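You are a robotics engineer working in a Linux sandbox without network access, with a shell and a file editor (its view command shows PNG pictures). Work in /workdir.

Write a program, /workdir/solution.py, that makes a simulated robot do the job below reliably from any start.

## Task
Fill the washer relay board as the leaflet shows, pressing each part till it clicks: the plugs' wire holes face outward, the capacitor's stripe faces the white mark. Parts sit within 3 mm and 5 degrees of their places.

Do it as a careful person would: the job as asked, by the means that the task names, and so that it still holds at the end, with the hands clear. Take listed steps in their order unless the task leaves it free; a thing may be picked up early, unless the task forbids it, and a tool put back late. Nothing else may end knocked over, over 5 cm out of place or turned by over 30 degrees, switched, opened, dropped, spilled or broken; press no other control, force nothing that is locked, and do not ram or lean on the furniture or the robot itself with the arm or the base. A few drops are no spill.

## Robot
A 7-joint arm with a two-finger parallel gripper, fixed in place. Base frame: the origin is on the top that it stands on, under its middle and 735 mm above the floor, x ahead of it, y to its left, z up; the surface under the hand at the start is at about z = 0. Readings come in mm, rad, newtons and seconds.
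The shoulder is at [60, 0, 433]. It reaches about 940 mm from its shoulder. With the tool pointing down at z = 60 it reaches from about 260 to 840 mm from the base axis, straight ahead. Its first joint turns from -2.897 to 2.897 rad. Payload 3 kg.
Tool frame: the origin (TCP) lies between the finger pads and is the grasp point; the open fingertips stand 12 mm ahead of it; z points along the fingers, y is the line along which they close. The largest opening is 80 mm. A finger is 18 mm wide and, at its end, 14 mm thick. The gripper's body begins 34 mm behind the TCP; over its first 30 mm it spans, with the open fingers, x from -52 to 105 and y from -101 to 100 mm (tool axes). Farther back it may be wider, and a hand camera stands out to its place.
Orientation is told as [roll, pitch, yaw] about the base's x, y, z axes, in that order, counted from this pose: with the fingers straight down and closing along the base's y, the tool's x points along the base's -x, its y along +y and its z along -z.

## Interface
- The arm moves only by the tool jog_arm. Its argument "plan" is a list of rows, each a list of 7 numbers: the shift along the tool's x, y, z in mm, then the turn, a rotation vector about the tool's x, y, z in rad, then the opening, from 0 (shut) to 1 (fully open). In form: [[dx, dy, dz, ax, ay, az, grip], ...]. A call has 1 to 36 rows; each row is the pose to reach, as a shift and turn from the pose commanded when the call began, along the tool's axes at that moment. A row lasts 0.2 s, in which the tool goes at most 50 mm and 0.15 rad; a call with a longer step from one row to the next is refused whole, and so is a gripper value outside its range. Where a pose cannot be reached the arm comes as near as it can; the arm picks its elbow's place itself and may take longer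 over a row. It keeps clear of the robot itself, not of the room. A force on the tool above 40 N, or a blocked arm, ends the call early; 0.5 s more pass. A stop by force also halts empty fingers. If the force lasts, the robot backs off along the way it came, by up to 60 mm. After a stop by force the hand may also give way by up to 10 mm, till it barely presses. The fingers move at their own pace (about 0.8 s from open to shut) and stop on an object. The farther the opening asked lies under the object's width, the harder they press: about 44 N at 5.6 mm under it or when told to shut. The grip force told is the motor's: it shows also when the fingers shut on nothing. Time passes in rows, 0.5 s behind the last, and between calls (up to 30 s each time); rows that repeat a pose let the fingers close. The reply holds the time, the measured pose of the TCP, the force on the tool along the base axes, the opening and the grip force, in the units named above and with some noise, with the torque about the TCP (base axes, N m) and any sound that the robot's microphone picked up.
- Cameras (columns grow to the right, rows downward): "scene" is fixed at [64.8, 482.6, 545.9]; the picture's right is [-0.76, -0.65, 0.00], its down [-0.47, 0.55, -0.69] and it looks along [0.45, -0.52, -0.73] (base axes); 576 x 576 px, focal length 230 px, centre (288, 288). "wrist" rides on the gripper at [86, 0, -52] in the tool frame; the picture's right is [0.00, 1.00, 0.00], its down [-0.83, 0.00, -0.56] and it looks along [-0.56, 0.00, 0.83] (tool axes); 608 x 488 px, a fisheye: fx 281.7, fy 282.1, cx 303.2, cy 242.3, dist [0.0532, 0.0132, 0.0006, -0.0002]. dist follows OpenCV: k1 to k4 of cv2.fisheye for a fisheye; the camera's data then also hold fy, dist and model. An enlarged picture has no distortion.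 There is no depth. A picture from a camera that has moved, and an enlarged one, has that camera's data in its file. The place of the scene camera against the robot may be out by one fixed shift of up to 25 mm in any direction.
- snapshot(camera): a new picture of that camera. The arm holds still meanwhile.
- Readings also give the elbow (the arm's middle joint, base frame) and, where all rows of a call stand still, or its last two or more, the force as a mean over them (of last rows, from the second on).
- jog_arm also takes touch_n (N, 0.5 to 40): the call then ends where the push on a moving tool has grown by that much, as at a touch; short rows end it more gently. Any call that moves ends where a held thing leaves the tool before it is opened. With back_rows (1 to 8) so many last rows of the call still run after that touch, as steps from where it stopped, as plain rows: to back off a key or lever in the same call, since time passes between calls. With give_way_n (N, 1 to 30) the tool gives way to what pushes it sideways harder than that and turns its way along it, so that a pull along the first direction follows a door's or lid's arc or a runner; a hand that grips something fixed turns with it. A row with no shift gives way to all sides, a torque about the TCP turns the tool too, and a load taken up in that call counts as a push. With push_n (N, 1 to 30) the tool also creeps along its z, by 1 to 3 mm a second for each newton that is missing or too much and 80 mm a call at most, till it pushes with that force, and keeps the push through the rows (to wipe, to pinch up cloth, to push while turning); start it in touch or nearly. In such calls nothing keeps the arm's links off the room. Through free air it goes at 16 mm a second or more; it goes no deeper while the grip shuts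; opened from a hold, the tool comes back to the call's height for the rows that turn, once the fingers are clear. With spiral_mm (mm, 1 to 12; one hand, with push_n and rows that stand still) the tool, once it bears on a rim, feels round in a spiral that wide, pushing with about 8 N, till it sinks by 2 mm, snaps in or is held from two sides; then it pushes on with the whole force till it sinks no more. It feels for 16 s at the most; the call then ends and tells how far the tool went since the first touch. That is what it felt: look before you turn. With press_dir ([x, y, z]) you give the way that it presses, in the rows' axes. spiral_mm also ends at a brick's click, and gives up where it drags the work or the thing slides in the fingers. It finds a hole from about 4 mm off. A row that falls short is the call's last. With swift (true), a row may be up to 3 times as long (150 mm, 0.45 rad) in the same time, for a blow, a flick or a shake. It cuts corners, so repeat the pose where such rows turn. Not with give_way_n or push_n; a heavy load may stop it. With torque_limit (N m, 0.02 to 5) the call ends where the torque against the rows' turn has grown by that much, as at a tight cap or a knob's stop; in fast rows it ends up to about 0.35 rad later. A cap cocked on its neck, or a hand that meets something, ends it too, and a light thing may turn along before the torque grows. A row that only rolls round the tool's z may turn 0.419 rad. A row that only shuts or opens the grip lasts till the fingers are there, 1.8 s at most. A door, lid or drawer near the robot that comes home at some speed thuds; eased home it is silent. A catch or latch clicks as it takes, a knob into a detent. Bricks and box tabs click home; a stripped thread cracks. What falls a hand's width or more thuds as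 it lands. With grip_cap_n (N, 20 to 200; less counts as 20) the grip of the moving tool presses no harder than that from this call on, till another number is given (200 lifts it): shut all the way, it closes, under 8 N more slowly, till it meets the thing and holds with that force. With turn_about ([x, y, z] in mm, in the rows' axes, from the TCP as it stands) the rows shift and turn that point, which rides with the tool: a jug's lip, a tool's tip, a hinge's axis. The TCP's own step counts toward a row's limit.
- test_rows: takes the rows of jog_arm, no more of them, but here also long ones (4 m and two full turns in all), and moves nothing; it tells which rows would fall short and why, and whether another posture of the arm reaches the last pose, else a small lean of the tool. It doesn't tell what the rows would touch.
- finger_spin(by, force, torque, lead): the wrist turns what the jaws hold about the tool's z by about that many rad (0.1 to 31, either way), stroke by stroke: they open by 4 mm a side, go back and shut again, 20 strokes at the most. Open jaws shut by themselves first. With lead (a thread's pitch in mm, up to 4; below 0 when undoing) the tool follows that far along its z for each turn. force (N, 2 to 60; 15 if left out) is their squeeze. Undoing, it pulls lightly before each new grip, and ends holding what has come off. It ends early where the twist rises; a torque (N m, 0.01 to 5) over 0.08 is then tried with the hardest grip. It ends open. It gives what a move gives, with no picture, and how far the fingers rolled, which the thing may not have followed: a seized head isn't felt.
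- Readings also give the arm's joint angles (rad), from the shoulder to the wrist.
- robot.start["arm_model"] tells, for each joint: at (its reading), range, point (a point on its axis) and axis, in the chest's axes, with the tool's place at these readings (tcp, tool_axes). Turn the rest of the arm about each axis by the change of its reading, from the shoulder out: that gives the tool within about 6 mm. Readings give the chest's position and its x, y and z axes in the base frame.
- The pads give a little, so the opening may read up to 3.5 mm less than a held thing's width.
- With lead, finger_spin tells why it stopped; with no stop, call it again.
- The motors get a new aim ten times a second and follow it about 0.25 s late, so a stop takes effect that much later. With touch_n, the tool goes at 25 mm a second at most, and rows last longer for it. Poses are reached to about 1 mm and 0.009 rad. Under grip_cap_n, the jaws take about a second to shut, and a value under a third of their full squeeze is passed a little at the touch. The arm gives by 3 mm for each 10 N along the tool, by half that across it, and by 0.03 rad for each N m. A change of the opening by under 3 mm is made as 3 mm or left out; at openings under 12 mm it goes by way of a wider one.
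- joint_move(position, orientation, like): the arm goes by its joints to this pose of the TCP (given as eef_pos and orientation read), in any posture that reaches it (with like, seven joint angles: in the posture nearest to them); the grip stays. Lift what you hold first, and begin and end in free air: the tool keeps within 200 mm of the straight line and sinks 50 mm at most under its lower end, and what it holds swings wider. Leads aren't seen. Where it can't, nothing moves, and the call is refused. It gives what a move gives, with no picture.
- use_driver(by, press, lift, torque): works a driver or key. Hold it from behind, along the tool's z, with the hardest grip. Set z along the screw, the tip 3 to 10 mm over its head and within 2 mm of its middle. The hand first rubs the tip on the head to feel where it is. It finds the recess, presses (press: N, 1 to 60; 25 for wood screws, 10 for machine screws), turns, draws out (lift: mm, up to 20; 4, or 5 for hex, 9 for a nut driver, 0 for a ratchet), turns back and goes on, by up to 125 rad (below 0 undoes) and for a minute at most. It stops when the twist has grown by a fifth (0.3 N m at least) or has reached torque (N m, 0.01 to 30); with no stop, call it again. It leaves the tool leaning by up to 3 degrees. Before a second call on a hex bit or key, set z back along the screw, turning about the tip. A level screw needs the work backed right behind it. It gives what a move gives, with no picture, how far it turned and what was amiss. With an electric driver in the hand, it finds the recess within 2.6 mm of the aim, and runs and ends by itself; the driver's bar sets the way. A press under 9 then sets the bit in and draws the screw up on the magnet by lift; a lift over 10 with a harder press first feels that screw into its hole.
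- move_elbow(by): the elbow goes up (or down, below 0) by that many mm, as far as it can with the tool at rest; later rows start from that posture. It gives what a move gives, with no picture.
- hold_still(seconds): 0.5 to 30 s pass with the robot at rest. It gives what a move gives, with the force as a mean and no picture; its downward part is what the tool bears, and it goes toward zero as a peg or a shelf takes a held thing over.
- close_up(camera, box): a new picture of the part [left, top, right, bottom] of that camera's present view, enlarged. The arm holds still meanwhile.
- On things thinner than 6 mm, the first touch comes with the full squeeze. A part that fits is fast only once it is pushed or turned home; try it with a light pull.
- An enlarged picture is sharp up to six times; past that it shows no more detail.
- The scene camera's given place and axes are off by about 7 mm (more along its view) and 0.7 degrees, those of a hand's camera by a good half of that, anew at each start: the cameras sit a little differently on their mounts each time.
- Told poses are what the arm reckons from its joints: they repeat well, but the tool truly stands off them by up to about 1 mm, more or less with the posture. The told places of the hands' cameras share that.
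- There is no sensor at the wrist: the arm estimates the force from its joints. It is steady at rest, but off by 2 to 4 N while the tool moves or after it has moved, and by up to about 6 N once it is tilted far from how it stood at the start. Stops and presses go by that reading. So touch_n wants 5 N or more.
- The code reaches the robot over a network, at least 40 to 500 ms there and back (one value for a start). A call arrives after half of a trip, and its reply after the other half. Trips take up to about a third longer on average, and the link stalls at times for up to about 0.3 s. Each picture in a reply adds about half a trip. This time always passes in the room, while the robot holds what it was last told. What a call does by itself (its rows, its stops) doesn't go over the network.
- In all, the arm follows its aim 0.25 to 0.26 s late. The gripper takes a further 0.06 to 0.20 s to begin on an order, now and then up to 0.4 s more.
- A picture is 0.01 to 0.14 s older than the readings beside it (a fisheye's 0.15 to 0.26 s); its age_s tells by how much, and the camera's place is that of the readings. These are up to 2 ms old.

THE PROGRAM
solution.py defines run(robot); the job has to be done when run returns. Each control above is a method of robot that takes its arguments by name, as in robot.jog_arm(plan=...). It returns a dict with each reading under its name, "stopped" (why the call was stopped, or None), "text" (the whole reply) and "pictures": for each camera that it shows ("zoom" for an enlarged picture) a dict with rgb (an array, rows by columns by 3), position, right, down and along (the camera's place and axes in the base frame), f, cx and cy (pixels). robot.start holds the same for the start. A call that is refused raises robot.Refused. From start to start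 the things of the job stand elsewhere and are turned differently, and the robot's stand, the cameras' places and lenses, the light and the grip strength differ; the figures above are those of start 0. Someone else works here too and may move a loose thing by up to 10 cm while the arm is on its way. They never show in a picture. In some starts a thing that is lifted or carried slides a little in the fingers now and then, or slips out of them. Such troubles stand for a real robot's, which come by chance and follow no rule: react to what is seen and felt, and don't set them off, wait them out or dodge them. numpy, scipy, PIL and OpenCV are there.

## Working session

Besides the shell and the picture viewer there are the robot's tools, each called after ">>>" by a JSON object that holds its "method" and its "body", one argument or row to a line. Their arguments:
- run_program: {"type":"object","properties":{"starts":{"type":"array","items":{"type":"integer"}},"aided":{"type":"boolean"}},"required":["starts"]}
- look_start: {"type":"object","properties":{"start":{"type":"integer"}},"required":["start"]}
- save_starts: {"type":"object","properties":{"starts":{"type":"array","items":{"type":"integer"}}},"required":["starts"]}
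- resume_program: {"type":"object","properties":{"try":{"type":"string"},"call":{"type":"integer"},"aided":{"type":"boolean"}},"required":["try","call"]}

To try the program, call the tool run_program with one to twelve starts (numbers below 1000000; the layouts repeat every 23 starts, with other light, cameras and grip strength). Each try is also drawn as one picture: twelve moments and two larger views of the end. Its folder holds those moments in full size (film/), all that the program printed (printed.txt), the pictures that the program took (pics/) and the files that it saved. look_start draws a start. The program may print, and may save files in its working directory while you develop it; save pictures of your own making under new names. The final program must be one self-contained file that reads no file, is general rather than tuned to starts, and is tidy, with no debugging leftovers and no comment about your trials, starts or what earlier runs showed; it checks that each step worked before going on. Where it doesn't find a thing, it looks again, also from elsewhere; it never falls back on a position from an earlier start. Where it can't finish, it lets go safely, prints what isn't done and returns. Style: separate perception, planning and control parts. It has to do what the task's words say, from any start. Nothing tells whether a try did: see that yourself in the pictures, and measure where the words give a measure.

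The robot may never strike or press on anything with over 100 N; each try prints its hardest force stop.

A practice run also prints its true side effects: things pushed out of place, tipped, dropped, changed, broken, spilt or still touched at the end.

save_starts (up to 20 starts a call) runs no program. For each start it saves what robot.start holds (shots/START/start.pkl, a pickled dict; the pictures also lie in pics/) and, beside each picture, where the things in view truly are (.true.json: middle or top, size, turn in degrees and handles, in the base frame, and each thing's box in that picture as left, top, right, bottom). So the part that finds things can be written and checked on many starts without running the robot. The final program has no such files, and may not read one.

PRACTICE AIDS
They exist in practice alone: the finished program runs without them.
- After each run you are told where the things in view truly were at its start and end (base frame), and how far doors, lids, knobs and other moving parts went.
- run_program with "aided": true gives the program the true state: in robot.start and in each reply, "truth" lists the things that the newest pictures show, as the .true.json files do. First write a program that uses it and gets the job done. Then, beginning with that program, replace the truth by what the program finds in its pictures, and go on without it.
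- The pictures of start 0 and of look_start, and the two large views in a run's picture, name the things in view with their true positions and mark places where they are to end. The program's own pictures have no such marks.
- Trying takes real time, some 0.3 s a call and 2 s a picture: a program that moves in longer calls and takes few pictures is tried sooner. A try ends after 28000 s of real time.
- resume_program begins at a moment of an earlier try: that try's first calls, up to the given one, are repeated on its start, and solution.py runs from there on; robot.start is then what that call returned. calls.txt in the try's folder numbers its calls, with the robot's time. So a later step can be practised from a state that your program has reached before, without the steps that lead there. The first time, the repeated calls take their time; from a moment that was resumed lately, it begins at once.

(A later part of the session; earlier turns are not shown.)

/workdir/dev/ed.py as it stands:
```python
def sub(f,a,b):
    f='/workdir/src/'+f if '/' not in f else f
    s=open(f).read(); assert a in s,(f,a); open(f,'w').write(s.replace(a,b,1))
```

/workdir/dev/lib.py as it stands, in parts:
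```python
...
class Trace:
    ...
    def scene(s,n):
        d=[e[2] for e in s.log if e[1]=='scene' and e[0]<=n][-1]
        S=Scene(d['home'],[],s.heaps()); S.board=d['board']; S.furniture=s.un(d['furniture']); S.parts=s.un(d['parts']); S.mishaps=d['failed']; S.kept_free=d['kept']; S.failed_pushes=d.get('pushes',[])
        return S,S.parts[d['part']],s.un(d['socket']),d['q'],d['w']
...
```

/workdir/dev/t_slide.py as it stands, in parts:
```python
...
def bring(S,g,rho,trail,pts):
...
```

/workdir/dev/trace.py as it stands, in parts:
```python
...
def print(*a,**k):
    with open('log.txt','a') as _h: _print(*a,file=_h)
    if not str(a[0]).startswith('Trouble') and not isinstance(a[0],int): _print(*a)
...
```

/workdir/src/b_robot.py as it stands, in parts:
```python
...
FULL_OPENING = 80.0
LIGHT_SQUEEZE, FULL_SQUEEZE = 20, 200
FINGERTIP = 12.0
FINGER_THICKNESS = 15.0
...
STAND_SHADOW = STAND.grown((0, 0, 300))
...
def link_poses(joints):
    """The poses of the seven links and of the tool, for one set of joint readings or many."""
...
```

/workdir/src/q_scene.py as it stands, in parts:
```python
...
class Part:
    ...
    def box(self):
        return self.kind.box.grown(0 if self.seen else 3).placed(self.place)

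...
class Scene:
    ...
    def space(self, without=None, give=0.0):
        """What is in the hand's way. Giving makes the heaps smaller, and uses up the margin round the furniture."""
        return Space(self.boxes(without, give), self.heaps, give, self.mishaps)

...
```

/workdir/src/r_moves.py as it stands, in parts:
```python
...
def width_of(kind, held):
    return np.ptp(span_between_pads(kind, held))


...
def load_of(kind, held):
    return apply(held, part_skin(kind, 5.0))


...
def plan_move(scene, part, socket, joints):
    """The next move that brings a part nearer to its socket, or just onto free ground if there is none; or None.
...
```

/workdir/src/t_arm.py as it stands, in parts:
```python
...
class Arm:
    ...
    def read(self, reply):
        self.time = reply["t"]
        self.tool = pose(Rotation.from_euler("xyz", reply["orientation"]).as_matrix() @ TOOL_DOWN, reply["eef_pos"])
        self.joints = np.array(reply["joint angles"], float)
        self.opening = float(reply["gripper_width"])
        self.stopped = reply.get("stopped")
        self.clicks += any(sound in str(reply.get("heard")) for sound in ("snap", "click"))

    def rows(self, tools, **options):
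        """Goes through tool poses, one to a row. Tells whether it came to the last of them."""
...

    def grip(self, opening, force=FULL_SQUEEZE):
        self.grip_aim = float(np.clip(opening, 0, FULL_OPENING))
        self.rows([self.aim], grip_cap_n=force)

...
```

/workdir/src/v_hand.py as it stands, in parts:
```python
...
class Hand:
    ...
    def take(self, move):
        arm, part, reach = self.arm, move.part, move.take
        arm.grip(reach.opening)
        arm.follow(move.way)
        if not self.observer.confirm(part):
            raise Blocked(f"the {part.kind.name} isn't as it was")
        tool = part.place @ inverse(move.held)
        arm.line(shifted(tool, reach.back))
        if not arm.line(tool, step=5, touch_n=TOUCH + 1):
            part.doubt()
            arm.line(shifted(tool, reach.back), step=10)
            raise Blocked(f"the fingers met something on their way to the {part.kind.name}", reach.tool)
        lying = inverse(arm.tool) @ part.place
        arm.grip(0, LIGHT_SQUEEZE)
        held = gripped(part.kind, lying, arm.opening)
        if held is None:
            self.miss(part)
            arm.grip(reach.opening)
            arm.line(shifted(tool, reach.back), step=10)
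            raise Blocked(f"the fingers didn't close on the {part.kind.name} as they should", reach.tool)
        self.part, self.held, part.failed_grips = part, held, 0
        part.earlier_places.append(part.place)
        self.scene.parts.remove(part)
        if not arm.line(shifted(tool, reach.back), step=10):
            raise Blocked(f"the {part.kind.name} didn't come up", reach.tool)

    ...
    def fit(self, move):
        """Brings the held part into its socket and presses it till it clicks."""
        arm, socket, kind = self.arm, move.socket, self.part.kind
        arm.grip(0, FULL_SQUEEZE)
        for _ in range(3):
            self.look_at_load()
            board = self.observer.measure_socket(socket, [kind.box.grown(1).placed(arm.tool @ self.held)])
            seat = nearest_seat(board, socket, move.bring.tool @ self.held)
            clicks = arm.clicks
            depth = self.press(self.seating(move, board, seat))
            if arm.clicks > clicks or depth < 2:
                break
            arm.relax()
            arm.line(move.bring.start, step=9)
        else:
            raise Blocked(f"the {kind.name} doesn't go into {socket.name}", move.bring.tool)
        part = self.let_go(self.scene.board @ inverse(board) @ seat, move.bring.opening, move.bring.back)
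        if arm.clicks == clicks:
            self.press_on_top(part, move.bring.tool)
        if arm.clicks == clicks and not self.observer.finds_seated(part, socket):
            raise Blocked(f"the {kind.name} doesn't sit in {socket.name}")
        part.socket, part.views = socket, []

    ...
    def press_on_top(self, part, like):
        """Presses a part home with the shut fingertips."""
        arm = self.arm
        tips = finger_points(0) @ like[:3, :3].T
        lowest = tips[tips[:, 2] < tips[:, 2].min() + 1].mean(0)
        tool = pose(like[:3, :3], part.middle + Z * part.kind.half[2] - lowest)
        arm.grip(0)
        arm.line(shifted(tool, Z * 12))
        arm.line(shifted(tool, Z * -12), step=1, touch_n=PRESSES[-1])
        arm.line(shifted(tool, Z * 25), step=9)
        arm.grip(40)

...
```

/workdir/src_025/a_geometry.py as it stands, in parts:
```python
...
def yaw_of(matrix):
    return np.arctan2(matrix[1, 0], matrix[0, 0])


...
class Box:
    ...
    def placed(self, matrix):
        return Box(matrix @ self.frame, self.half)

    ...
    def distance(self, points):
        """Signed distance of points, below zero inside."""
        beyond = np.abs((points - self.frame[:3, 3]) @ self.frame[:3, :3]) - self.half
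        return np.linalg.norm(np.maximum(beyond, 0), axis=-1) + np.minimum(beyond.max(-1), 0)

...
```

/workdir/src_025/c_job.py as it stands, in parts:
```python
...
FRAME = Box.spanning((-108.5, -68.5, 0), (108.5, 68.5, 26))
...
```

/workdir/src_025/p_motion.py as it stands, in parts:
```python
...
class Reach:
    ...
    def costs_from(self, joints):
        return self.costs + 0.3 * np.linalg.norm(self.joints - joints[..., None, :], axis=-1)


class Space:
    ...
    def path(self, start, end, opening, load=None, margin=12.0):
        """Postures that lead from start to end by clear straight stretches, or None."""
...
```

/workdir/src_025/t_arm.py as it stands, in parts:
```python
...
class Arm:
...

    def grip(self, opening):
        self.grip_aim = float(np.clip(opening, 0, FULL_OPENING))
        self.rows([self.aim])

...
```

```bash
cd /workdir && cat src/q_scene.py src/r_moves.py
```

```text
# ======================================================================================
# Planning: what is known of the bench, and from where to look at it
# ======================================================================================

# The arm keeps to the part of the bench round the fixture. These boxes fence it in, in the fixture's first axes.
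FENCE = [Box.spanning((-2000, 440, 0), (2000, 900, 2000)), Box.spanning((-1200, -2000, 0), (-600, 900, 2000)),
         Box.spanning((595, -70, 0), (1500, 900, 260))]
UNSEEN_LEAFLET = Box.spanning((-620, 135, 0), (620, 400, 275))
SOCKET_BLOCK = Box.spanning((*-FRAME.half[:2], 0), (*FRAME.half[:2], SOCKET_TOP))


@dataclass(eq=False)
class Part:
    """A part on the bench, with the ways in which it was looked at since it last moved and the pictures that show it.

    It is seen once it has been inspected as it lies, sure if that told which way round it lies, and known once its kind
    is beyond doubt.
    """
    kind: Kind
    place: np.ndarray
    seen: bool = False
    sure: bool = False
    known: bool = False
    score: float = 0.0
    socket: Socket = None
    looks: list = field(default_factory=list)
    views: list = field(default_factory=list)
    earlier_places: list = field(default_factory=list)
    last_moved: float = 0.0
    unconfirmed: bool = False
    failed_grips: int = 0

    def doubt(self):
        self.seen, self.sure, self.looks, self.views = False, False, [], []

    @property
    def middle(self):
        return self.place[:3, 3]

    @property
    def box(self):
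        return self.kind.box.grown(0 if self.seen else 3).placed(self.place)

    @property
    def skin(self):
        return apply(self.place, part_skin(self.kind))

    @property
    def upright(self):
        return self.place[2, 2] > np.cos(5 * DEG)

    @property
    def rolls(self):
        return self.kind.round and not stands_round(self.kind, self.place)


class Scene:
    """The fixture, the parts and the other things on the bench."""

    def __init__(self, board, furniture, heaps):
        self.home, self.board, self.heaps = board, board, heaps
        self.furniture = furniture + [box.placed(board) for box in FENCE]
        self.parts = []
        self.mishaps, self.failed_pushes = [], []
        self.kept_free, self.stuck = [], []

    def loose(self, kind=None):
        return [part for part in self.parts if part.socket is None and kind in (None, part.kind)]

    def missing(self):
        return [kind for kind in KINDS
                if sum(part.kind is kind for part in self.parts) < sum(socket.kind is kind for socket in SOCKETS)]

    def empty_sockets(self):
        return [socket for socket in SOCKETS if all(part.socket is not socket for part in self.parts)]

    def move_board(self, board):
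        """Takes a new pose of the board, along with the fitted parts and the others that ride on the fixture."""
        riders = self.riders()
        for part in self.parts:
            if part.socket or part in riders:
                part.place, part.views = board @ inverse(self.board) @ part.place, []
        self.board = board

    def riders(self):
        return [part for part in self.loose() if part.skin[:, 2].min() > PLATE_TOP / 2
                and ground_under(part.middle, self.board)[0] > 0]

    def fitted_boxes(self, board):
        return [part.kind.box.placed(board @ part.socket.seat) for part in self.parts if part.socket]

    def boxes(self, without=None, give=0.0):
        return ([box.placed(self.board) for box in (PLATE, SOCKET_BLOCK)]
                + [part.box for part in self.parts if part is not without]
                + [box.grown(-give / 7) for box in self.furniture])

    def space(self, without=None, give=0.0):
        """What is in the hand's way. Giving makes the heaps smaller, and uses up the margin round the furniture."""
        return Space(self.boxes(without, give), self.heaps, give, self.mishaps)

    def has_part_at(self, point, within):
        return any(np.linalg.norm((part.middle - point)[:2]) < within for part in self.parts)

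    def has_room_for(self, part):
        return (not self.has_part_at(part.middle, 12)
                and all(other.box.distance(part.skin).min() > -7 for other in self.parts))

    def is_open_ground(self, point):
        """Whether a point is clear of the heaps and the furniture, so that a part could lie there."""
        return self.heaps.distance(point) > -5 and all(box.distance(point) > 0 for box in [*self.furniture, PEDESTAL])

    def screens(self, point, without=None, within=110):
        """The parts that may hide something near a point."""
        return [part.box for part in self.parts if part is not without and np.linalg.norm(part.middle - point) < within]

    def screens_of(self, part):
        """What may hide a part: its neighbours, and the frame unless it lies in it."""
        outside = ground_under(part.middle, self.board)[0] <= PLATE_TOP
        return self.screens(part.middle, part) + [FRAME.grown(-1).placed(self.board)] * bool(outside)


@dataclass
class Sight:
    """A way to look at a point: along a bearing and down from an elevation, with the point off the picture's middle."""
    bearing: float
    elevation: float
    distance: float
    cost: float = 0.0
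    off_middle: float = 0.0

    def tool(self, point):
        ahead = turn(Z * self.bearing)
        along = ahead @ (np.cos(self.elevation), 0, -np.sin(self.elevation))
        right = ahead @ Y
        axes = np.column_stack([right, np.cross(along, right), along]) @ turn(X * self.off_middle)
        return pose(axes, point - along * self.distance) @ inverse(CAMERA_MOUNT)


BEARINGS = np.arange(0, 360, 20) * DEG


def plan_look(space, joints, opening, point, sights, load=None, targets=None, screens=()):
    """The way to the cheapest of some sights, or None. Sights from which targets are hidden cost more."""
    options = []
    for sight in sights:
        tool = sight.tool(point)
        hidden = 0.0
        if targets is not None:
            eye = apply(tool, CAMERA_MOUNT[:3, 3])
            hidden = np.any([screen.hides(targets, eye) for screen in [*screens, *BASE_BOXES]], 0).mean()
        if hidden < 0.6:
            options.append((sight.cost + 4 * hidden, tool))
    found = []
    for cost, tool in sorted(options, key=lambda option: option[0]):
        if len(found) >= 14 and cost > min(found)[0] - 0.3:
            break
        reach = space.hand_room(tool, opening, load, coarse=True) > 9 and space.reach(tool, [opening], load=load)
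        if reach:
            costs = reach.costs_from(joints)
            found.append((cost + costs.min(), tuple(reach.joints[costs.argmin()])))
    ways = (space.path(joints, np.array(posture), opening, load) for _, posture in sorted(found)[:5])
    return next((way for way in ways if way is not None), None)


def overhead_sights(height, before=()):
    """Ways to look down on a point, with the fingers hiding other patches than in the views before."""
    return [Sight(bearing, elevation * DEG, height + extra, (90 - elevation) / 25 + extra / 60
                  + sum(4 * max(turn(Z * bearing) @ Y @ view.told[:3, 0], 0) for view in before), -4 * DEG)
            for elevation in (90, 75, 60) for bearing in BEARINGS for extra in (0, 90)]


def board_sights(board, bearing, elevation):
    """Ways to look at the whole board from about one side, which is given in its axes."""
    return [Sight(yaw_of(board) + (bearing + swing) * DEG, (elevation + rise) * DEG, 245 + extra,
                  abs(swing) / 20 + rise / 10 + extra / 50, 4 * DEG)
            for swing in (0, -15, 15, -35, 35) for rise in (0, 10) for extra in (0, 45)]


def profile_sights(board):
    """Ways to look across the fixture's length, from low enough to see how a heap stands beside it."""
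    return [Sight(yaw_of(board) + (side + swing) * DEG, elevation * DEG, distance,
                  abs(swing) / 15 + (elevation - 30) / 15, -4 * DEG)
            for side in (-90, 90) for swing in (0, -12, 12, -25, 25)
            for elevation in (30, 40, 52) for distance in (360, 290)]


def part_sights(part):
    """Ways to look at a part from near by: from above first, then aslant and from other sides than before."""
    sights = []
    for elevation, bearing, distance in itertools.product((78, 60, 45, 35), BEARINGS, (170, 220)):
        along = turn(Z * bearing) @ (np.cos(elevation * DEG), 0, -np.sin(elevation * DEG))
        cost = (distance - 170) / 70 + sum(6 * max(along @ old - 0.72, 0) / 0.28 for old in part.looks)
        if not part.views:
            cost += (78 - elevation) / 22
        else:
            wanted = part.place[:3, 1 if abs(part.place[2, 2]) > 0.7 else 2]
            cost += abs(elevation - 45) / 25 + (len(part.views) < 3) * 1.5 * (1 - abs(unit(along * (1, 1, 0)) @ wanted))
        sights.append(Sight(bearing, elevation * DEG, distance, cost, -4 * DEG if elevation < 70 else 6 * DEG))
    return sights


# ======================================================================================
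# Planning: grips, and where to put a part
# ======================================================================================

PAD = grid(spaced(-8, 8, 1.6), [0], spaced(-4, 11.2, 1.6))
FITTING_TILTS = np.array([0, -12, 12, -22, 22, -30, 30, 38]) * DEG
CARRYING_TILTS = np.array([0, 14, -14, 28, -27, 40]) * DEG
LANE_TILTS = np.array([0, -28, 47, 54]) * DEG
GIVES = (0, 14, 30, 50)
TILT_LIMITS = (-30 * DEG, 46 * DEG)


@dataclass
class Move:
    """Taking a part, and bringing it to a socket or to a place on the bench."""
    part: Part
    take: Reach
    bring: Reach
    way: list
    socket: Socket = None

    def __post_init__(self):
        self.held = inverse(self.take.tool) @ self.part.place


def tool_pose(point, closing, tilt, tip, back=0.0):
    """A tool that closes along a bearing, is tilted about that line, and has its fingers' lowest edge at a height.

    A tilt above zero raises the camera. The tool stands over the point, or back from it towards the wrist.
    """
    axes = turn(Z * (closing - np.pi / 2)) @ TOOL_DOWN @ turn(Y * tilt)
    height = tip + FINGERTIP * np.cos(tilt) + 9 * abs(np.sin(tilt))
    return pose(axes, point * (1, 1, 0) + Z * height - back * np.sign(tilt) * turn(Z * closing) @ Y)


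def pad_share(kind, held):
    """The share of a pad that bears on a held part."""
    points = apply(inverse(held), PAD)
    inside = kind.box.distance(points) < 0
    if kind.round and abs(held[1, 2]) < 0.7:
        return 2.5 * np.mean(inside & (np.linalg.norm(points[:, :2], axis=1) < 3))
    return inside.mean()


def span_between_pads(kind, held):
    """From where to where a part reaches along the line on which the fingers close."""
    points = apply(held, part_skin(kind, 1.5))
    across = points[np.abs(points[:, 0]) < max(12, np.abs(points[:, 0]).min() + 3), 1]
    return across.min(), across.max()


def width_of(kind, held):
    return np.ptp(span_between_pads(kind, held))


def nearest_face(kind, place, way):
    """The normal of that face of a placed part which looks most nearly along a way."""
    shares = way @ place[:3, :3]
    if kind.round and abs(shares[2]) < 0.7:
        return unit(way - shares[2] * place[:3, 2])
    axis = np.abs(shares).argmax()
    return place[:3, axis] * np.sign(shares[axis])


def squeezed(kind, held):
    """How a part lies in the tool's frame once the pads have centred it and turned a face their way."""
    return pose(turn_between(nearest_face(kind, held, Y), Y) @ held[:3, :3], held[:3, 3] * (1, 0, 1))


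def gripped(kind, held, opening):
    """How a part lies in the tool's frame if the pads have stopped on it at an opening, or None if that can't be."""
    centred = held[:3, 3] * (1, 0, 1)
    trials = (between(squeezed(kind, held), pose(held[:3, :3], centred), share) for share in (0, 0.25, 0.5, 0.75, 1))
    return next((trial for trial in trials if fits_the_jaws(kind, trial, opening)), None)


def fits_the_jaws(kind, held, opening):
    return -4.0 < opening - width_of(kind, held) < 2.0


def load_of(kind, held):
    return apply(held, part_skin(kind, 5.0))


def taking(space, part, tool, play=(14, 10, 7)):
    """How to take a part with the tool at a pose, or None."""
    held = inverse(tool) @ part.place
    tips = apply(tool, finger_points(20))[:, 2].min()
    width = width_of(part.kind, held)
    if space.hand_room(tool, width + 2) < -FINGER_MARGIN:
        return None
    rise = part.skin[:, 2].max() - tips + 14
    return space.reach(tool, [width + extra for extra in play], rise, load_of(part.kind, held))


def connect(space, part, joints, pairs):
    """The cheapest pair of reaches between which the arm can carry a part, and the way to the first; or None."""
    options = []
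    for cost, take, bring in pairs:
        costs = take.costs_from(joints)[:, None] + bring.costs_from(take.joints)
        first, second = np.unravel_index(costs.argmin(), costs.shape)
        options.append((cost + costs.min(), take, bring, take.joints[first], bring.joints[second]))
    around = space.including([part.box])
    for _, take, bring, first, second in sorted(options, key=lambda option: option[0])[:4]:
        held = inverse(take.tool) @ part.place
        way = around.path(joints, first, take.opening)
        if way and space.path(first, second, width_of(part.kind, held), load_of(part.kind, held)):
            return take, bring, way
    return None


def seating_reaches(space, board, socket):
    """The ways for the hand to hold a part in its socket, with a cost for each; the simplest come first."""
    seat, kind = board @ socket.seat, socket.kind
    closings = np.arange(0, 360, 30 if kind.round else 90) * DEG
    for tilt, closing in itertools.product(FITTING_TILTS, closings):
        for clearance in (3, 7, 11):
            tool = tool_pose(seat[:3, 3], yaw_of(seat) + closing, tilt, SOCKET_TOP + clearance)
            held = inverse(tool) @ seat
            share = pad_share(kind, held)
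            width = width_of(kind, held)
            reach = share > 0.22 and space.reach(tool, (width + 9, width + 5), 36, load_of(kind, held), upright=True)
            if reach:
                yield abs(tilt) / (11 * DEG) + max(0.6 - share, 0) * 2 + 0.3 * abs(np.sin(closing)), reach
                break


def nearest_seat(board, socket, place):
    """Of the poses in which a part may sit in its socket, the nearest to a given one."""
    seat = board @ socket.seat
    spin = yaw_of(inverse(seat) @ place)
    return seat @ flat_pose(0, 0, 0 if socket.kind.keyed else spin if socket.kind.round else spin - wrap(spin, np.pi))


def fitting_pairs(scene, space, part, socket, seatings):
    """Pairs of reaches that take an upright part as it stands and hold it in its socket."""
    standing = flat_pose(*part.middle[:2], yaw_of(part.place), part.middle[2])
    spins = [0] if part.kind.keyed else np.arange(0, 360, 30 if part.kind.round else 180) * DEG
    for (cost, bring), spin in itertools.product(seatings, spins):
        tool = standing @ flat_pose(0, 0, spin) @ inverse(scene.board @ socket.seat) @ bring.tool
        take = taking(space, part, tool)
        if take:
            yield cost, take, bring


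def plan_fitting(scene, space, part, socket, seatings, joints):
    pairs = list(itertools.islice(fitting_pairs(scene, space, part, socket, seatings), 14))
    found = connect(space, part, joints, pairs)
    return found and Move(part, *found, socket=socket)


def free_places(scene, part):
    """Points on the bench or the plate with room round them, the handiest first."""
    places = []
    others = [box for box in scene.boxes(part)[1:]] + [STAND.grown((0, 0, 90))]
    for point in apply(scene.home, grid(np.arange(-375, 376, 30), np.arange(-240, 271, 30), [0])):
        ground, step_distance = ground_under(point, scene.board)
        point[2] = ground
        room = min(scene.heaps.distance(point), *(box.distance(point) for box in others))
        radius = np.linalg.norm(point[:2] - SHOULDER[:2])
        swept = ((ground == 0 or part.kind.round)
                 and any(PLATE.placed(board).distance(point) < 62 for board in scene.kept_free))
        if step_distance > 36 and room > 42 and 220 < radius < 680 and not swept:
            errand = np.linalg.norm(point - part.middle) + 0.7 * np.linalg.norm(point - scene.board[:3, 3])
            places.append((errand / 330 + max(140 - room, 0) / 45 + abs(radius - 420) / 400, point))
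    return [point for _, point in sorted(places, key=lambda place: place[0])]


def tipping_angle(kind, rotation, way):
    """How far a part that rests with a rotation can be tipped along a level way before it falls over."""
    return np.arctan2(np.abs(way @ rotation) @ kind.half, depth_below(kind, rotation))


def tumbling_grips(part):
    """Tilted grips after which a level turn of the wrist sets the part down a quarter turn nearer to upright.

    Gives a cost, the tool's pose, and its tilt on setting down.
    """
    ground = part.skin[:, 2].min()
    if abs(part.place[2, 2]) < 0.5:
        sides = [part.place[:3, 2]]
    else:
        sides = [part.place[:3, axis] * sign for axis in (1, 0) for sign in (1, -1)]
    for side in sides:
        bearing = np.arctan2(side[1], side[0])
        turned = turn(np.cross(unit(side * (1, 1, 0)), Z) * np.pi / 2) @ part.place[:3, :3]
        most = tipping_angle(part.kind, turned, side)
        for tilt, lean, back, tip in itertools.product(np.array([46, 42, -30, -26]) * DEG, np.array([13, 17, 21]) * DEG,
                                                       (1, 3, 5, 7), (1.8, 4, 10.8)):
            last = tilt - np.sign(tilt) * (np.pi / 2 - lean)
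            if lean < 0.62 * most and TILT_LIMITS[0] - 0.02 < last < TILT_LIMITS[1] + 0.02:
                tool = tool_pose(part.middle, bearing + np.sign(tilt) * np.pi / 2, tilt, ground + tip, back)
                share = pad_share(part.kind, inverse(tool) @ part.place)
                if share > 0.17 and can_set_down(part, tool, last):
                    yield 3 * (0.6 - share) + 2 * lean / most, tool, last


def centred_grips(part, closing, tilts, offsets):
    """Grips along a bearing that close evenly on a part, at each height that may do: a cost, the pose and the tilt."""
    low, high = part.skin[:, 2].min(), part.skin[:, 2].max()
    raised = [tip for tip in (PLATE_TOP + 1.6, SOCKET_TOP + 1.6, high - 9, high - 5) if tip > low + 4]
    for tilt, tip, offset in itertools.product(tilts, sorted({max(low, 0) + 2.2, *raised}), offsets):
        tool = tool_pose(part.middle + turn(Z * closing) @ Y * offset, closing, tilt, tip)
        tool = tool @ pose(None, Y * np.mean(span_between_pads(part.kind, inverse(tool) @ part.place)))
        share = pad_share(part.kind, inverse(tool) @ part.place)
        if share > 0.06:
            yield 4 * max(0.45 - share, 0) + abs(tilt) / (25 * DEG) + abs(offset) / 10, tool, tilt


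def carrying_grips(part):
    """Grips that take a part as it lies; those that are out of line with it swing it round as they shut."""
    flat = [axis for axis in part.place[:3, :3].T if abs(axis[2]) < 0.75]
    aligned = [np.arctan2(axis[1], axis[0]) + turned for axis in flat for turned in (0, np.pi)]
    for closing in aligned + list(np.arange(0, 360, 12) * DEG):
        askew = 0 if stands_round(part.kind, part.place) else min(abs(wrap(closing - other)) for other in aligned)
        offsets = (0, 6, -6, 11, -11) if askew < 7 * DEG else [0]
        for cost, tool, tilt in centred_grips(part, closing, CARRYING_TILTS, offsets):
            yield cost + askew / (14 * DEG), tool, tilt


def lane_grips(scene, part):
    """Grips in line with the sockets or the furniture, for a part that has fallen close to them; a corner may do."""
    near = [box for box in (FRAME.placed(scene.board), STAND_SHADOW, *scene.furniture) if box.distance(part.middle) < 25]
    for bearing in {round(yaw_of(box.frame) % (np.pi / 2), 2) for box in near}:
        for closing in bearing + np.arange(4) * np.pi / 2:
            for cost, tool, tilt in centred_grips(part, closing, LANE_TILTS, np.arange(-12, 13, 1.5)):
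                yield cost + 3, tool, tilt


def setting_down(kind, held, tilt, point, closing):
    """The tool's pose at which a held part touches the ground at a point."""
    tool = tool_pose(np.zeros(3), closing, tilt, 0)
    return shifted(tool, point - (*(tool @ held)[:2, 3], apply(tool @ held, part_skin(kind))[:, 2].min()))


def can_set_down(part, tool, tilt):
    """Whether the hand stays off the ground when it sets a part down again at a tilt."""
    trial = setting_down(part.kind, inverse(tool) @ part.place, tilt, np.zeros(3), 0)
    return tilt == 0 or apply(trial, np.concatenate([finger_points(20), BODY_POINTS]))[:, 2].min() > 1.5


def coming_to_rest(kind, place):
    """The pose into which a part falls that is let go while it touches the ground."""
    righting = turn_between(nearest_face(kind, place, Z), Z)
    skin = apply(place, part_skin(kind))
    ground = skin[:, 2].min()
    pivot = skin[skin[:, 2] < ground + 0.3].mean(0)
    middle = pivot + righting @ (place[:3, 3] - pivot)
    return pose(righting @ place[:3, :3], (*middle[:2], ground + depth_below(kind, righting @ place[:3, :3])))


def setting_reaches(scene, space, part, held, tilt, closing, wanted):
    """Ways to set a held part down at a tilt of the tool such that it is wanted where it comes to rest."""
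    width, load = width_of(part.kind, held), load_of(part.kind, held)
    for point in free_places(scene, part)[:40]:
        count = 0
        for swing in sorted(np.arange(-180, 180, 30) * DEG, key=abs):
            tool = setting_down(part.kind, held, tilt, point, closing + swing)
            resting = Part(part.kind, coming_to_rest(part.kind, tool @ held), seen=True)
            reach = space.reach(tool, (width + 16, width + 10), 42, load)
            if reach and reach.costs.min() < 1.5 and wanted(resting):
                yield reach
                count += 1
                if count == 3:
                    break


def emergency_reaches(scene, part, held, tool):
    """A few ways to set a held part down on the face that is nearest to looking down."""
    up = nearest_face(part.kind, tool @ held, Z) @ tool[:3, :3]
    tilt = np.clip(np.arctan2(up[0], -up[2]), *TILT_LIMITS)
    closing, space = np.arctan2(tool[1, 1], tool[0, 1]), scene.space(give=14)
    found = (setting_reaches(scene, space, part, held, angle, closing, lambda _: True) for angle in (tilt, 0))
    return list(itertools.islice(itertools.chain(*found), 0, 9, 3))


def feasible_grips(space, part, grips):
    """Those of some grips that the hand has room for and can set down again: a cost, the reach and the later tilt."""
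    for cost, tool, tilt in sorted(grips, key=lambda grip: grip[0] + space.reluctance(grip[1])):
        take = taking(space, part, tool)
        if take and can_set_down(part, tool, tilt):
            yield cost + take.costs.min(), take, tilt


def plan_setting(scene, space, part, grips, wanted, joints):
    """A move with one of some grips to a free place, or None."""
    grips = sorted(itertools.islice(feasible_grips(space, part, grips), 24), key=lambda grip: grip[0])
    for _, take, tilt in grips[:2] + grips[3::6]:
        held, closing = inverse(take.tool) @ part.place, np.arctan2(take.tool[1, 1], take.tool[0, 1])
        options = itertools.islice(setting_reaches(scene, space, part, held, tilt, closing, wanted), 6)
        found = connect(space, part, joints, [(0.08 * rank, take, reach) for rank, reach in enumerate(options)])
        if found:
            return Move(part, *found)
    return None


def plan_move(scene, part, socket, joints):
    """The next move that brings a part nearer to its socket, or just onto free ground if there is none; or None.

    The heaps have to give only where nothing else will do. A move that gains less is preferred to an awkward one.
    """
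    awkward = []
    for give in GIVES:
        space = scene.space(part, give)
        seatings = list(itertools.islice(seating_reaches(space, scene.board, socket), 12)) if socket else []

        def wanted(resting):
            if any(gap(resting.place, place) @ np.array([1, 45]) < 20 for place in [part.place, *part.earlier_places]):
                return False
            if resting.upright:
                return not socket or any(fitting_pairs(scene, space, resting, socket, seatings[:4]))
            grips = sorted(tumbling_grips(resting), key=lambda grip: grip[0])[:8]
            return any(taking(space, resting, tool) for _, tool, _ in grips)

        def moves():
            if part.upright and part.sure and socket:
                yield plan_fitting(scene, space, part, socket, seatings, joints)
            elif not part.upright and lean_of(part.kind, part.place) < 5 * DEG:
                yield plan_setting(scene, space, part, tumbling_grips(part), wanted, joints)
            grips = [*carrying_grips(part), *lane_grips(scene, part)]
            yield plan_setting(scene, space, part, grips, wanted, joints)

        for move in filter(None, moves()):
            if move.take.costs.min() < 1.9:
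                return move
            awkward.append((move.take.costs.min() + give / 20 + 0.3 * len(awkward), move))
    return min(awkward, key=lambda entry: entry[0], default=(0, None))[1]
```

```bash
cd /workdir && python3 - <<'E'
exec(open('dev/ed.py').read())
sub('b_robot.py',"LIGHT_SQUEEZE, FULL_SQUEEZE = 20, 200\n","")
sub('t_arm.py',"def grip(self, opening, force=FULL_SQUEEZE):","def grip(self, opening):")
sub('t_arm.py',"self.rows([self.aim], grip_cap_n=force)","self.rows([self.aim])")
sub('v_hand.py',"arm.grip(0, LIGHT_SQUEEZE)","arm.grip(0)")
sub('v_hand.py',"        arm.grip(0, FULL_SQUEEZE)\n","")
sub('r_moves.py',"""    near = [box for box in (FRAME.placed(scene.board), STAND_SHADOW, *scene.furniture) if box.distance(part.middle) < 25]
    for bearing in {round(yaw_of(box.frame) % (np.pi / 2), 2) for box in near}:
""","""    boxes = [FRAME.placed(scene.board), STAND_SHADOW, *scene.furniture]
    for bearing in {round(yaw_of(box.frame) % (np.pi / 2), 2) for box in boxes if box.distance(part.middle) < 25}:
""")
E
cat > dev/t_heights.py <<'E'
exec(open('/workdir/dev/lib.py').read())
out=[]
for r in sys.argv[2:]:
    T=Trace(r)
    ns=[e[0] for e in T.log if e[1]=='scene' and e[2]['q'] is not None]
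    for n in sorted(set(ns))[::2]:
        try: S,p,s,q,w=T.scene(n)
        except Exception as e: print('skip',e); continue
        if q is None: continue
        t=time.time(); m=plan_move(S,p,s,q)
        if not m: continue
        S.parts.remove(p)
        a=m.way[-1]; b=m.bring.joints[np.argmin(m.bring.costs_from(a))]
        way=S.space().path(a,b,width_of(p.kind,m.held),load_of(p.kind,m.held))
        if not way: continue
        Q=np.concatenate([np.linspace(x,y,20) for x,y in zip([a]+way,way)]); P=link_poses(Q)[-1][:,:3,3]
        L=np.linalg.norm(np.diff(P,axis=0),axis=1)
        print(r,n,p.kind.name[:8],'FIT' if m.socket else 'SET',len(way),f'ends {P[0,2]:.0f} {P[-1,2]:.0f} max {P[:,2].max():.0f} mean {(P[1:,2]*L).sum()/L.sum():.0f} len {L.sum():.0f} direct {np.linalg.norm(P[0]-P[-1]):.0f} span {np.abs(a-b).max():.1f} [{time.time()-t:.0f}s]',flush=True)
        out.append((r,n,a,b,m.held))
pickle.dump(out,open(sys.argv[1],'wb'))
E
ls runs | grep -E '^02[26]'; export OMP_NUM_THREADS=1 OPENBLAS_NUM_THREADS=1
(timeout 560 python3 dev/t_heights.py /tmp/h1.pkl 022_start274 022_start297 022_start253 026_start315 > /tmp/h1.txt 2>&1 &) ; timeout 560 python3 dev/t_heights.py /tmp/h2.pkl 022_start255 022_start257 022_start261 022_start263 > /tmp/h2.txt 2>&1; sleep 15; cat /tmp/h1.txt /tmp/h2.txt | cut -c5-
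```

```text
022_start253
022_start254
022_start255
022_start256
022_start257
022_start259
022_start261
022_start262
022_start263
022_start274
022_start275
022_start297
026_start315
026_start319
start274 204 capacito SET 3 ends 54 64 max 164 mean 115 len 375 direct 251 span 1.3 [4s]
start274 339 capacito FIT 3 ends 56 78 max 156 mean 115 len 305 direct 153 span 1.4 [1s]
start274 386 heater r SET 3 ends 52 60 max 97 mean 63 len 281 direct 103 span 1.2 [2s]
start274 437 heat sin SET 1 ends 55 59 max 59 mean 54 len 127 direct 125 span 2.8 [2s]
start274 488 cube rel FIT 1 ends 56 78 max 78 mean 67 len 164 direct 163 span 0.7 [1s]
start274 539 cube rel FIT 2 ends 48 78 max 190 mean 123 len 725 direct 445 span 2.2 [2s]
start274 589 cube rel SET 2 ends 45 60 max 80 mean 63 len 186 direct 22 span 2.6 [2s]
start274 639 fuse car SET 1 ends 47 65 max 65 mean 57 len 54 direct 54 span 0.2 [10s]
start274 695 fuse car FIT 2 ends 53 78 max 110 mean 87 len 393 direct 351 span 1.2 [1s]
start274 776 blue plu SET 1 ends 51 67 max 67 mean 58 len 50 direct 21 span 3.2 [1s]
start274 824 white pl SET 2 ends 39 58 max 110 mean 81 len 253 direct 217 span 0.5 [3s]
start274 885 white pl FIT 2 ends 47 80 max 110 mean 84 len 321 direct 275 span 1.9 [1s]
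start274 931 red plug FIT 2 ends 56 80 max 101 mean 85 len 348 direct 291 span 0.9 [1s]
start297 203 capacito SET 2 ends 53 64 max 110 mean 86 len 282 direct 232 span 3.1 [4s]
start297 347 capacito SET 2 ends 47 61 max 110 mean 78 len 226 direct 17 span 3.2 [2s]
start297 395 transfor FIT 1 ends 63 80 max 80 mean 71 len 225 direct 221 span 0.9 [1s]
start297 446 heater r FIT 1 ends 48 78 max 78 mean 62 len 411 direct 375 span 1.7 [0s]
start297 497 heat sin FIT 2 ends 52 82 max 110 mean 88 len 341 direct 316 span 1.6 [1s]
start297 537 cube rel SET 1 ends 52 62 max 62 mean 54 len 193 direct 192 span 0.4 [2s]
start297 589 cube rel FIT 2 ends 47 78 max 110 mean 86 len 277 direct 255 span 0.7 [1s]
start297 640 cube rel FIT 2 ends 47 78 max 110 mean 85 len 468 direct 402 span 2.5 [2s]
start297 687 fuse car SET 2 ends 49 69 max 69 mean 61 len 186 direct 28 span 2.6 [4s]
start297 737 buzzer FIT 2 ends 51 78 max 110 mean 87 len 313 direct 294 span 1.4 [1s]
start297 775 blue plu SET 1 ends 48 67 max 67 mean 56 len 128 direct 127 span 0.3 [2s]
start297 830 blue plu FIT 1 ends 54 78 max 78 mean 66 len 212 direct 204 span 1.0 [0s]
start297 877 white pl SET 2 ends 42 59 max 110 mean 78 len 204 direct 21 span 3.3 [2s]
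start297 926 red plug SET 2 ends 42 67 max 110 mean 80 len 186 direct 108 span 1.3 [2s]
start253 224 capacito SET 2 ends 54 64 max 84 mean 70 len 369 direct 282 span 1.0 [2s]
start253 263 cube rel SET 2 ends 44 64 max 110 mean 83 len 285 direct 261 span 3.3 [2s]
start253 437 capacito FIT 2 ends 56 78 max 110 mean 88 len 428 direct 406 span 1.9 [1s]
start253 477 heater r SET 2 ends 51 61 max 110 mean 76 len 215 direct 160 span 1.4 [2s]
start253 523 heat sin SET 2 ends 54 69 max 110 mean 83 len 113 direct 33 span 2.3 [2s]
start253 576 cube rel FIT 2 ends 50 81 max 110 mean 85 len 188 direct 159 span 0.8 [1s]
start253 630 cube rel SET 2 ends 44 67 max 190 mean 121 len 316 direct 153 span 3.5 [3s]
start253 680 cube rel SET 2 ends 53 62 max 110 mean 82 len 197 direct 157 span 3.1 [4s]
start253 730 fuse car FIT 2 ends 55 80 max 110 mean 83 len 325 direct 296 span 2.1 [2s]
start253 773 blue plu SET 2 ends 51 69 max 71 mean 61 len 184 direct 49 span 2.6 [3s]
start253 827 white pl SET 2 ends 42 59 max 110 mean 82 len 143 direct 55 span 3.4 [4s]
start253 879 red plug SET 1 ends 39 67 max 67 mean 52 len 105 direct 104 span 0.3 [1s]
start253 934 red plug FIT 2 ends 54 78 max 98 mean 78 len 352 direct 281 span 1.3 [1s]
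start315 172 capacito SET 2 ends 53 64 max 84 mean 70 len 292 direct 251 span 0.5 [2s]
start315 234 capacito FIT 1 ends 56 78 max 78 mean 64 len 339 direct 305 span 1.5 [0s]
start315 292 transfor FIT 1 ends 52 86 max 86 mean 67 len 228 direct 222 span 0.5 [0s]
start315 343 heater r SET 2 ends 42 59 max 62 mean 57 len 120 direct 21 span 2.8 [2s]
start315 402 heat sin SET 2 ends 63 73 max 110 mean 81 len 327 direct 285 span 1.9 [3s]
start315 462 cube rel FIT 2 ends 56 78 max 101 mean 86 len 149 direct 102 span 0.2 [1s]
start315 516 cube rel SET 2 ends 44 60 max 110 mean 81 len 148 direct 20 span 2.7 [2s]
start315 570 cube rel SET 1 ends 50 60 max 60 mean 55 len 197 direct 195 span 0.5 [2s]
start315 626 cube rel FIT 1 ends 47 78 max 78 mean 61 len 266 direct 255 span 0.8 [0s]
start315 685 fuse car SET 2 ends 49 59 max 110 mean 79 len 212 direct 135 span 2.6 [2s]
start315 745 buzzer SET 2 ends 53 58 max 110 mean 65 len 334 direct 250 span 1.6 [5s]
start315 807 blue plu SET 2 ends 47 66 max 92 mean 76 len 302 direct 252 span 0.5 [2s]
start315 871 blue plu SET 2 ends 42 58 max 78 mean 63 len 133 direct 43 span 2.9 [2s]
start315 997 white pl SET 1 ends 42 65 max 65 mean 54 len 145 direct 144 span 0.4 [2s]
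start315 1025 white pl SET 1 ends 42 65 max 65 mean 54 len 145 direct 144 span 0.4 [2s]
start255 193 capacito SET 2 ends 56 70 max 110 mean 87 len 301 direct 275 span 0.7 [3s]
start255 288 capacito FIT 1 ends 56 78 max 78 mean 68 len 188 direct 183 span 1.9 [0s]
start255 328 heater r SET 4 ends 51 60 max 160 mean 111 len 716 direct 451 span 2.6 [2s]
start255 382 heat sin SET 2 ends 54 64 max 110 mean 84 len 248 direct 219 span 0.6 [2s]
start255 436 heat sin FIT 2 ends 52 78 max 110 mean 87 len 351 direct 334 span 0.8 [1s]
start255 482 cube rel SET 2 ends 44 58 max 110 mean 81 len 167 direct 18 span 1.3 [1s]
start255 529 cube rel SET 4 ends 50 60 max 300 mean 193 len 803 direct 341 span 1.5 [4s]
start255 585 cube rel FIT 2 ends 47 78 max 110 mean 86 len 241 direct 220 span 1.8 [1s]
start255 639 cube rel FIT 2 ends 47 78 max 110 mean 86 len 314 direct 300 span 1.4 [1s]
start255 692 fuse car SET 2 ends 40 60 max 110 mean 75 len 205 direct 22 span 1.5 [3s]
start255 745 buzzer FIT 2 ends 51 78 max 110 mean 87 len 253 direct 235 span 0.6 [1s]
start255 801 blue plu FIT 2 ends 47 80 max 110 mean 84 len 304 direct 286 span 2.2 [2s]
start255 854 white pl SET 2 ends 42 59 max 62 mean 50 len 214 direct 23 span 2.5 [2s]
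start255 901 red plug SET 1 ends 48 67 max 67 mean 58 len 47 direct 47 span 0.5 [3s]
start255 967 red plug FIT 2 ends 45 78 max 110 mean 87 len 282 direct 256 span 2.0 [2s]
start257 183 capacito SET 2 ends 44 65 max 89 mean 68 len 410 direct 344 span 0.6 [2s]
start257 244 capacito FIT 1 ends 56 78 max 78 mean 65 len 343 direct 327 span 0.8 [0s]
start257 288 transfor FIT 1 ends 52 78 max 78 mean 64 len 240 direct 236 span 1.2 [0s]
start257 341 heater r FIT 1 ends 48 78 max 78 mean 64 len 342 direct 323 span 1.5 [0s]
start257 388 heat sin SET 2 ends 45 61 max 110 mean 80 len 130 direct 20 span 2.6 [2s]
start257 439 cube rel FIT 2 ends 56 78 max 98 mean 76 len 349 direct 293 span 1.2 [1s]
start257 492 cube rel SET 2 ends 44 58 max 110 mean 72 len 188 direct 18 span 1.4 [2s]
start257 536 cube rel SET 1 ends 50 60 max 60 mean 52 len 114 direct 113 span 0.3 [2s]
start257 590 cube rel FIT 2 ends 47 78 max 110 mean 85 len 316 direct 291 span 0.9 [1s]
start257 642 fuse car FIT 2 ends 47 81 max 110 mean 83 len 411 direct 353 span 1.7 [1s]
start257 691 buzzer FIT 2 ends 42 78 max 110 mean 85 len 359 direct 336 span 0.9 [1s]
start257 741 blue plu FIT 2 ends 45 78 max 98 mean 73 len 296 direct 235 span 1.5 [1s]
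start257 795 white pl SET 2 ends 42 58 max 110 mean 78 len 174 direct 22 span 3.2 [3s]
start257 845 red plug SET 2 ends 51 68 max 96 mean 67 len 211 direct 49 span 1.9 [3s]
start261 208 capacito SET 2 ends 56 68 max 110 mean 79 len 203 direct 128 span 1.2 [2s]
start261 259 capacito SET 2 ends 47 65 max 110 mean 76 len 172 direct 22 span 1.5 [2s]
start261 306 transfor SET 1 ends 63 73 max 73 mean 66 len 262 direct 255 span 0.9 [3s]
start261 354 heater r SET 1 ends 55 67 max 67 mean 61 len 222 direct 219 span 0.4 [1s]
start261 401 heater r FIT 1 ends 48 78 max 78 mean 62 len 318 direct 303 span 0.8 [0s]
start261 463 heat sin SET 2 ends 53 63 max 98 mean 78 len 312 direct 254 span 0.4 [4s]
start261 529 heat sin FIT 1 ends 52 78 max 78 mean 65 len 241 direct 235 span 1.0 [0s]
start261 627 cube rel FIT 2 ends 47 78 max 110 mean 87 len 294 direct 274 span 2.6 [1s]
start261 680 cube rel FIT 2 ends 47 78 max 98 mean 73 len 443 direct 354 span 2.0 [1s]
start261 733 cube rel FIT 2 ends 47 78 max 110 mean 85 len 287 direct 266 span 1.6 [1s]
start261 791 fuse car SET 2 ends 49 59 max 110 mean 83 len 206 direct 168 span 2.5 [3s]
start261 841 buzzer SET 2 ends 45 58 max 110 mean 80 len 146 direct 44 span 2.7 [4s]
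start261 897 blue plu SET 1 ends 48 58 max 58 mean 53 len 109 direct 109 span 0.4 [4s]
start261 949 blue plu FIT 1 ends 45 78 max 78 mean 60 len 198 direct 196 span 0.7 [1s]
start261 1003 white pl FIT 2 ends 47 80 max 110 mean 87 len 363 direct 313 span 1.8 [1s]
start261 1054 red plug FIT 2 ends 57 81 max 190 mean 131 len 391 direct 277 span 2.0 [1s]
start263 166 capacito SET 2 ends 46 65 max 91 mean 74 len 388 direct 335 span 0.9 [3s]
start263 221 capacito FIT 1 ends 56 78 max 78 mean 67 len 382 direct 354 span 1.6 [0s]
start263 272 transfor FIT 1 ends 52 86 max 86 mean 68 len 200 direct 196 span 0.4 [1s]
start263 319 heater r SET 2 ends 42 59 max 79 mean 63 len 133 direct 21 span 2.4 [2s]
start263 421 heat sin FIT 1 ends 52 78 max 78 mean 66 len 268 direct 262 span 0.9 [0s]
start263 462 cube rel FIT 2 ends 56 78 max 101 mean 87 len 261 direct 207 span 0.6 [1s]
start263 527 cube rel SET 2 ends 44 60 max 64 mean 51 len 235 direct 21 span 2.4 [1s]
start263 578 cube rel SET 2 ends 53 60 max 110 mean 85 len 241 direct 154 span 3.1 [3s]
start263 631 fuse car FIT 2 ends 54 80 max 100 mean 82 len 318 direct 297 span 1.7 [1s]
start263 707 buzzer FIT 3 ends 51 78 max 110 mean 86 len 278 direct 217 span 0.4 [2s]
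start263 760 blue plu FIT 1 ends 45 78 max 78 mean 62 len 221 direct 192 span 2.1 [0s]
start263 806 white pl SET 2 ends 42 58 max 110 mean 75 len 174 direct 22 span 1.3 [2s]
start263 854 red plug SET 2 ends 51 67 max 110 mean 81 len 238 direct 85 span 2.1 [4s]
```

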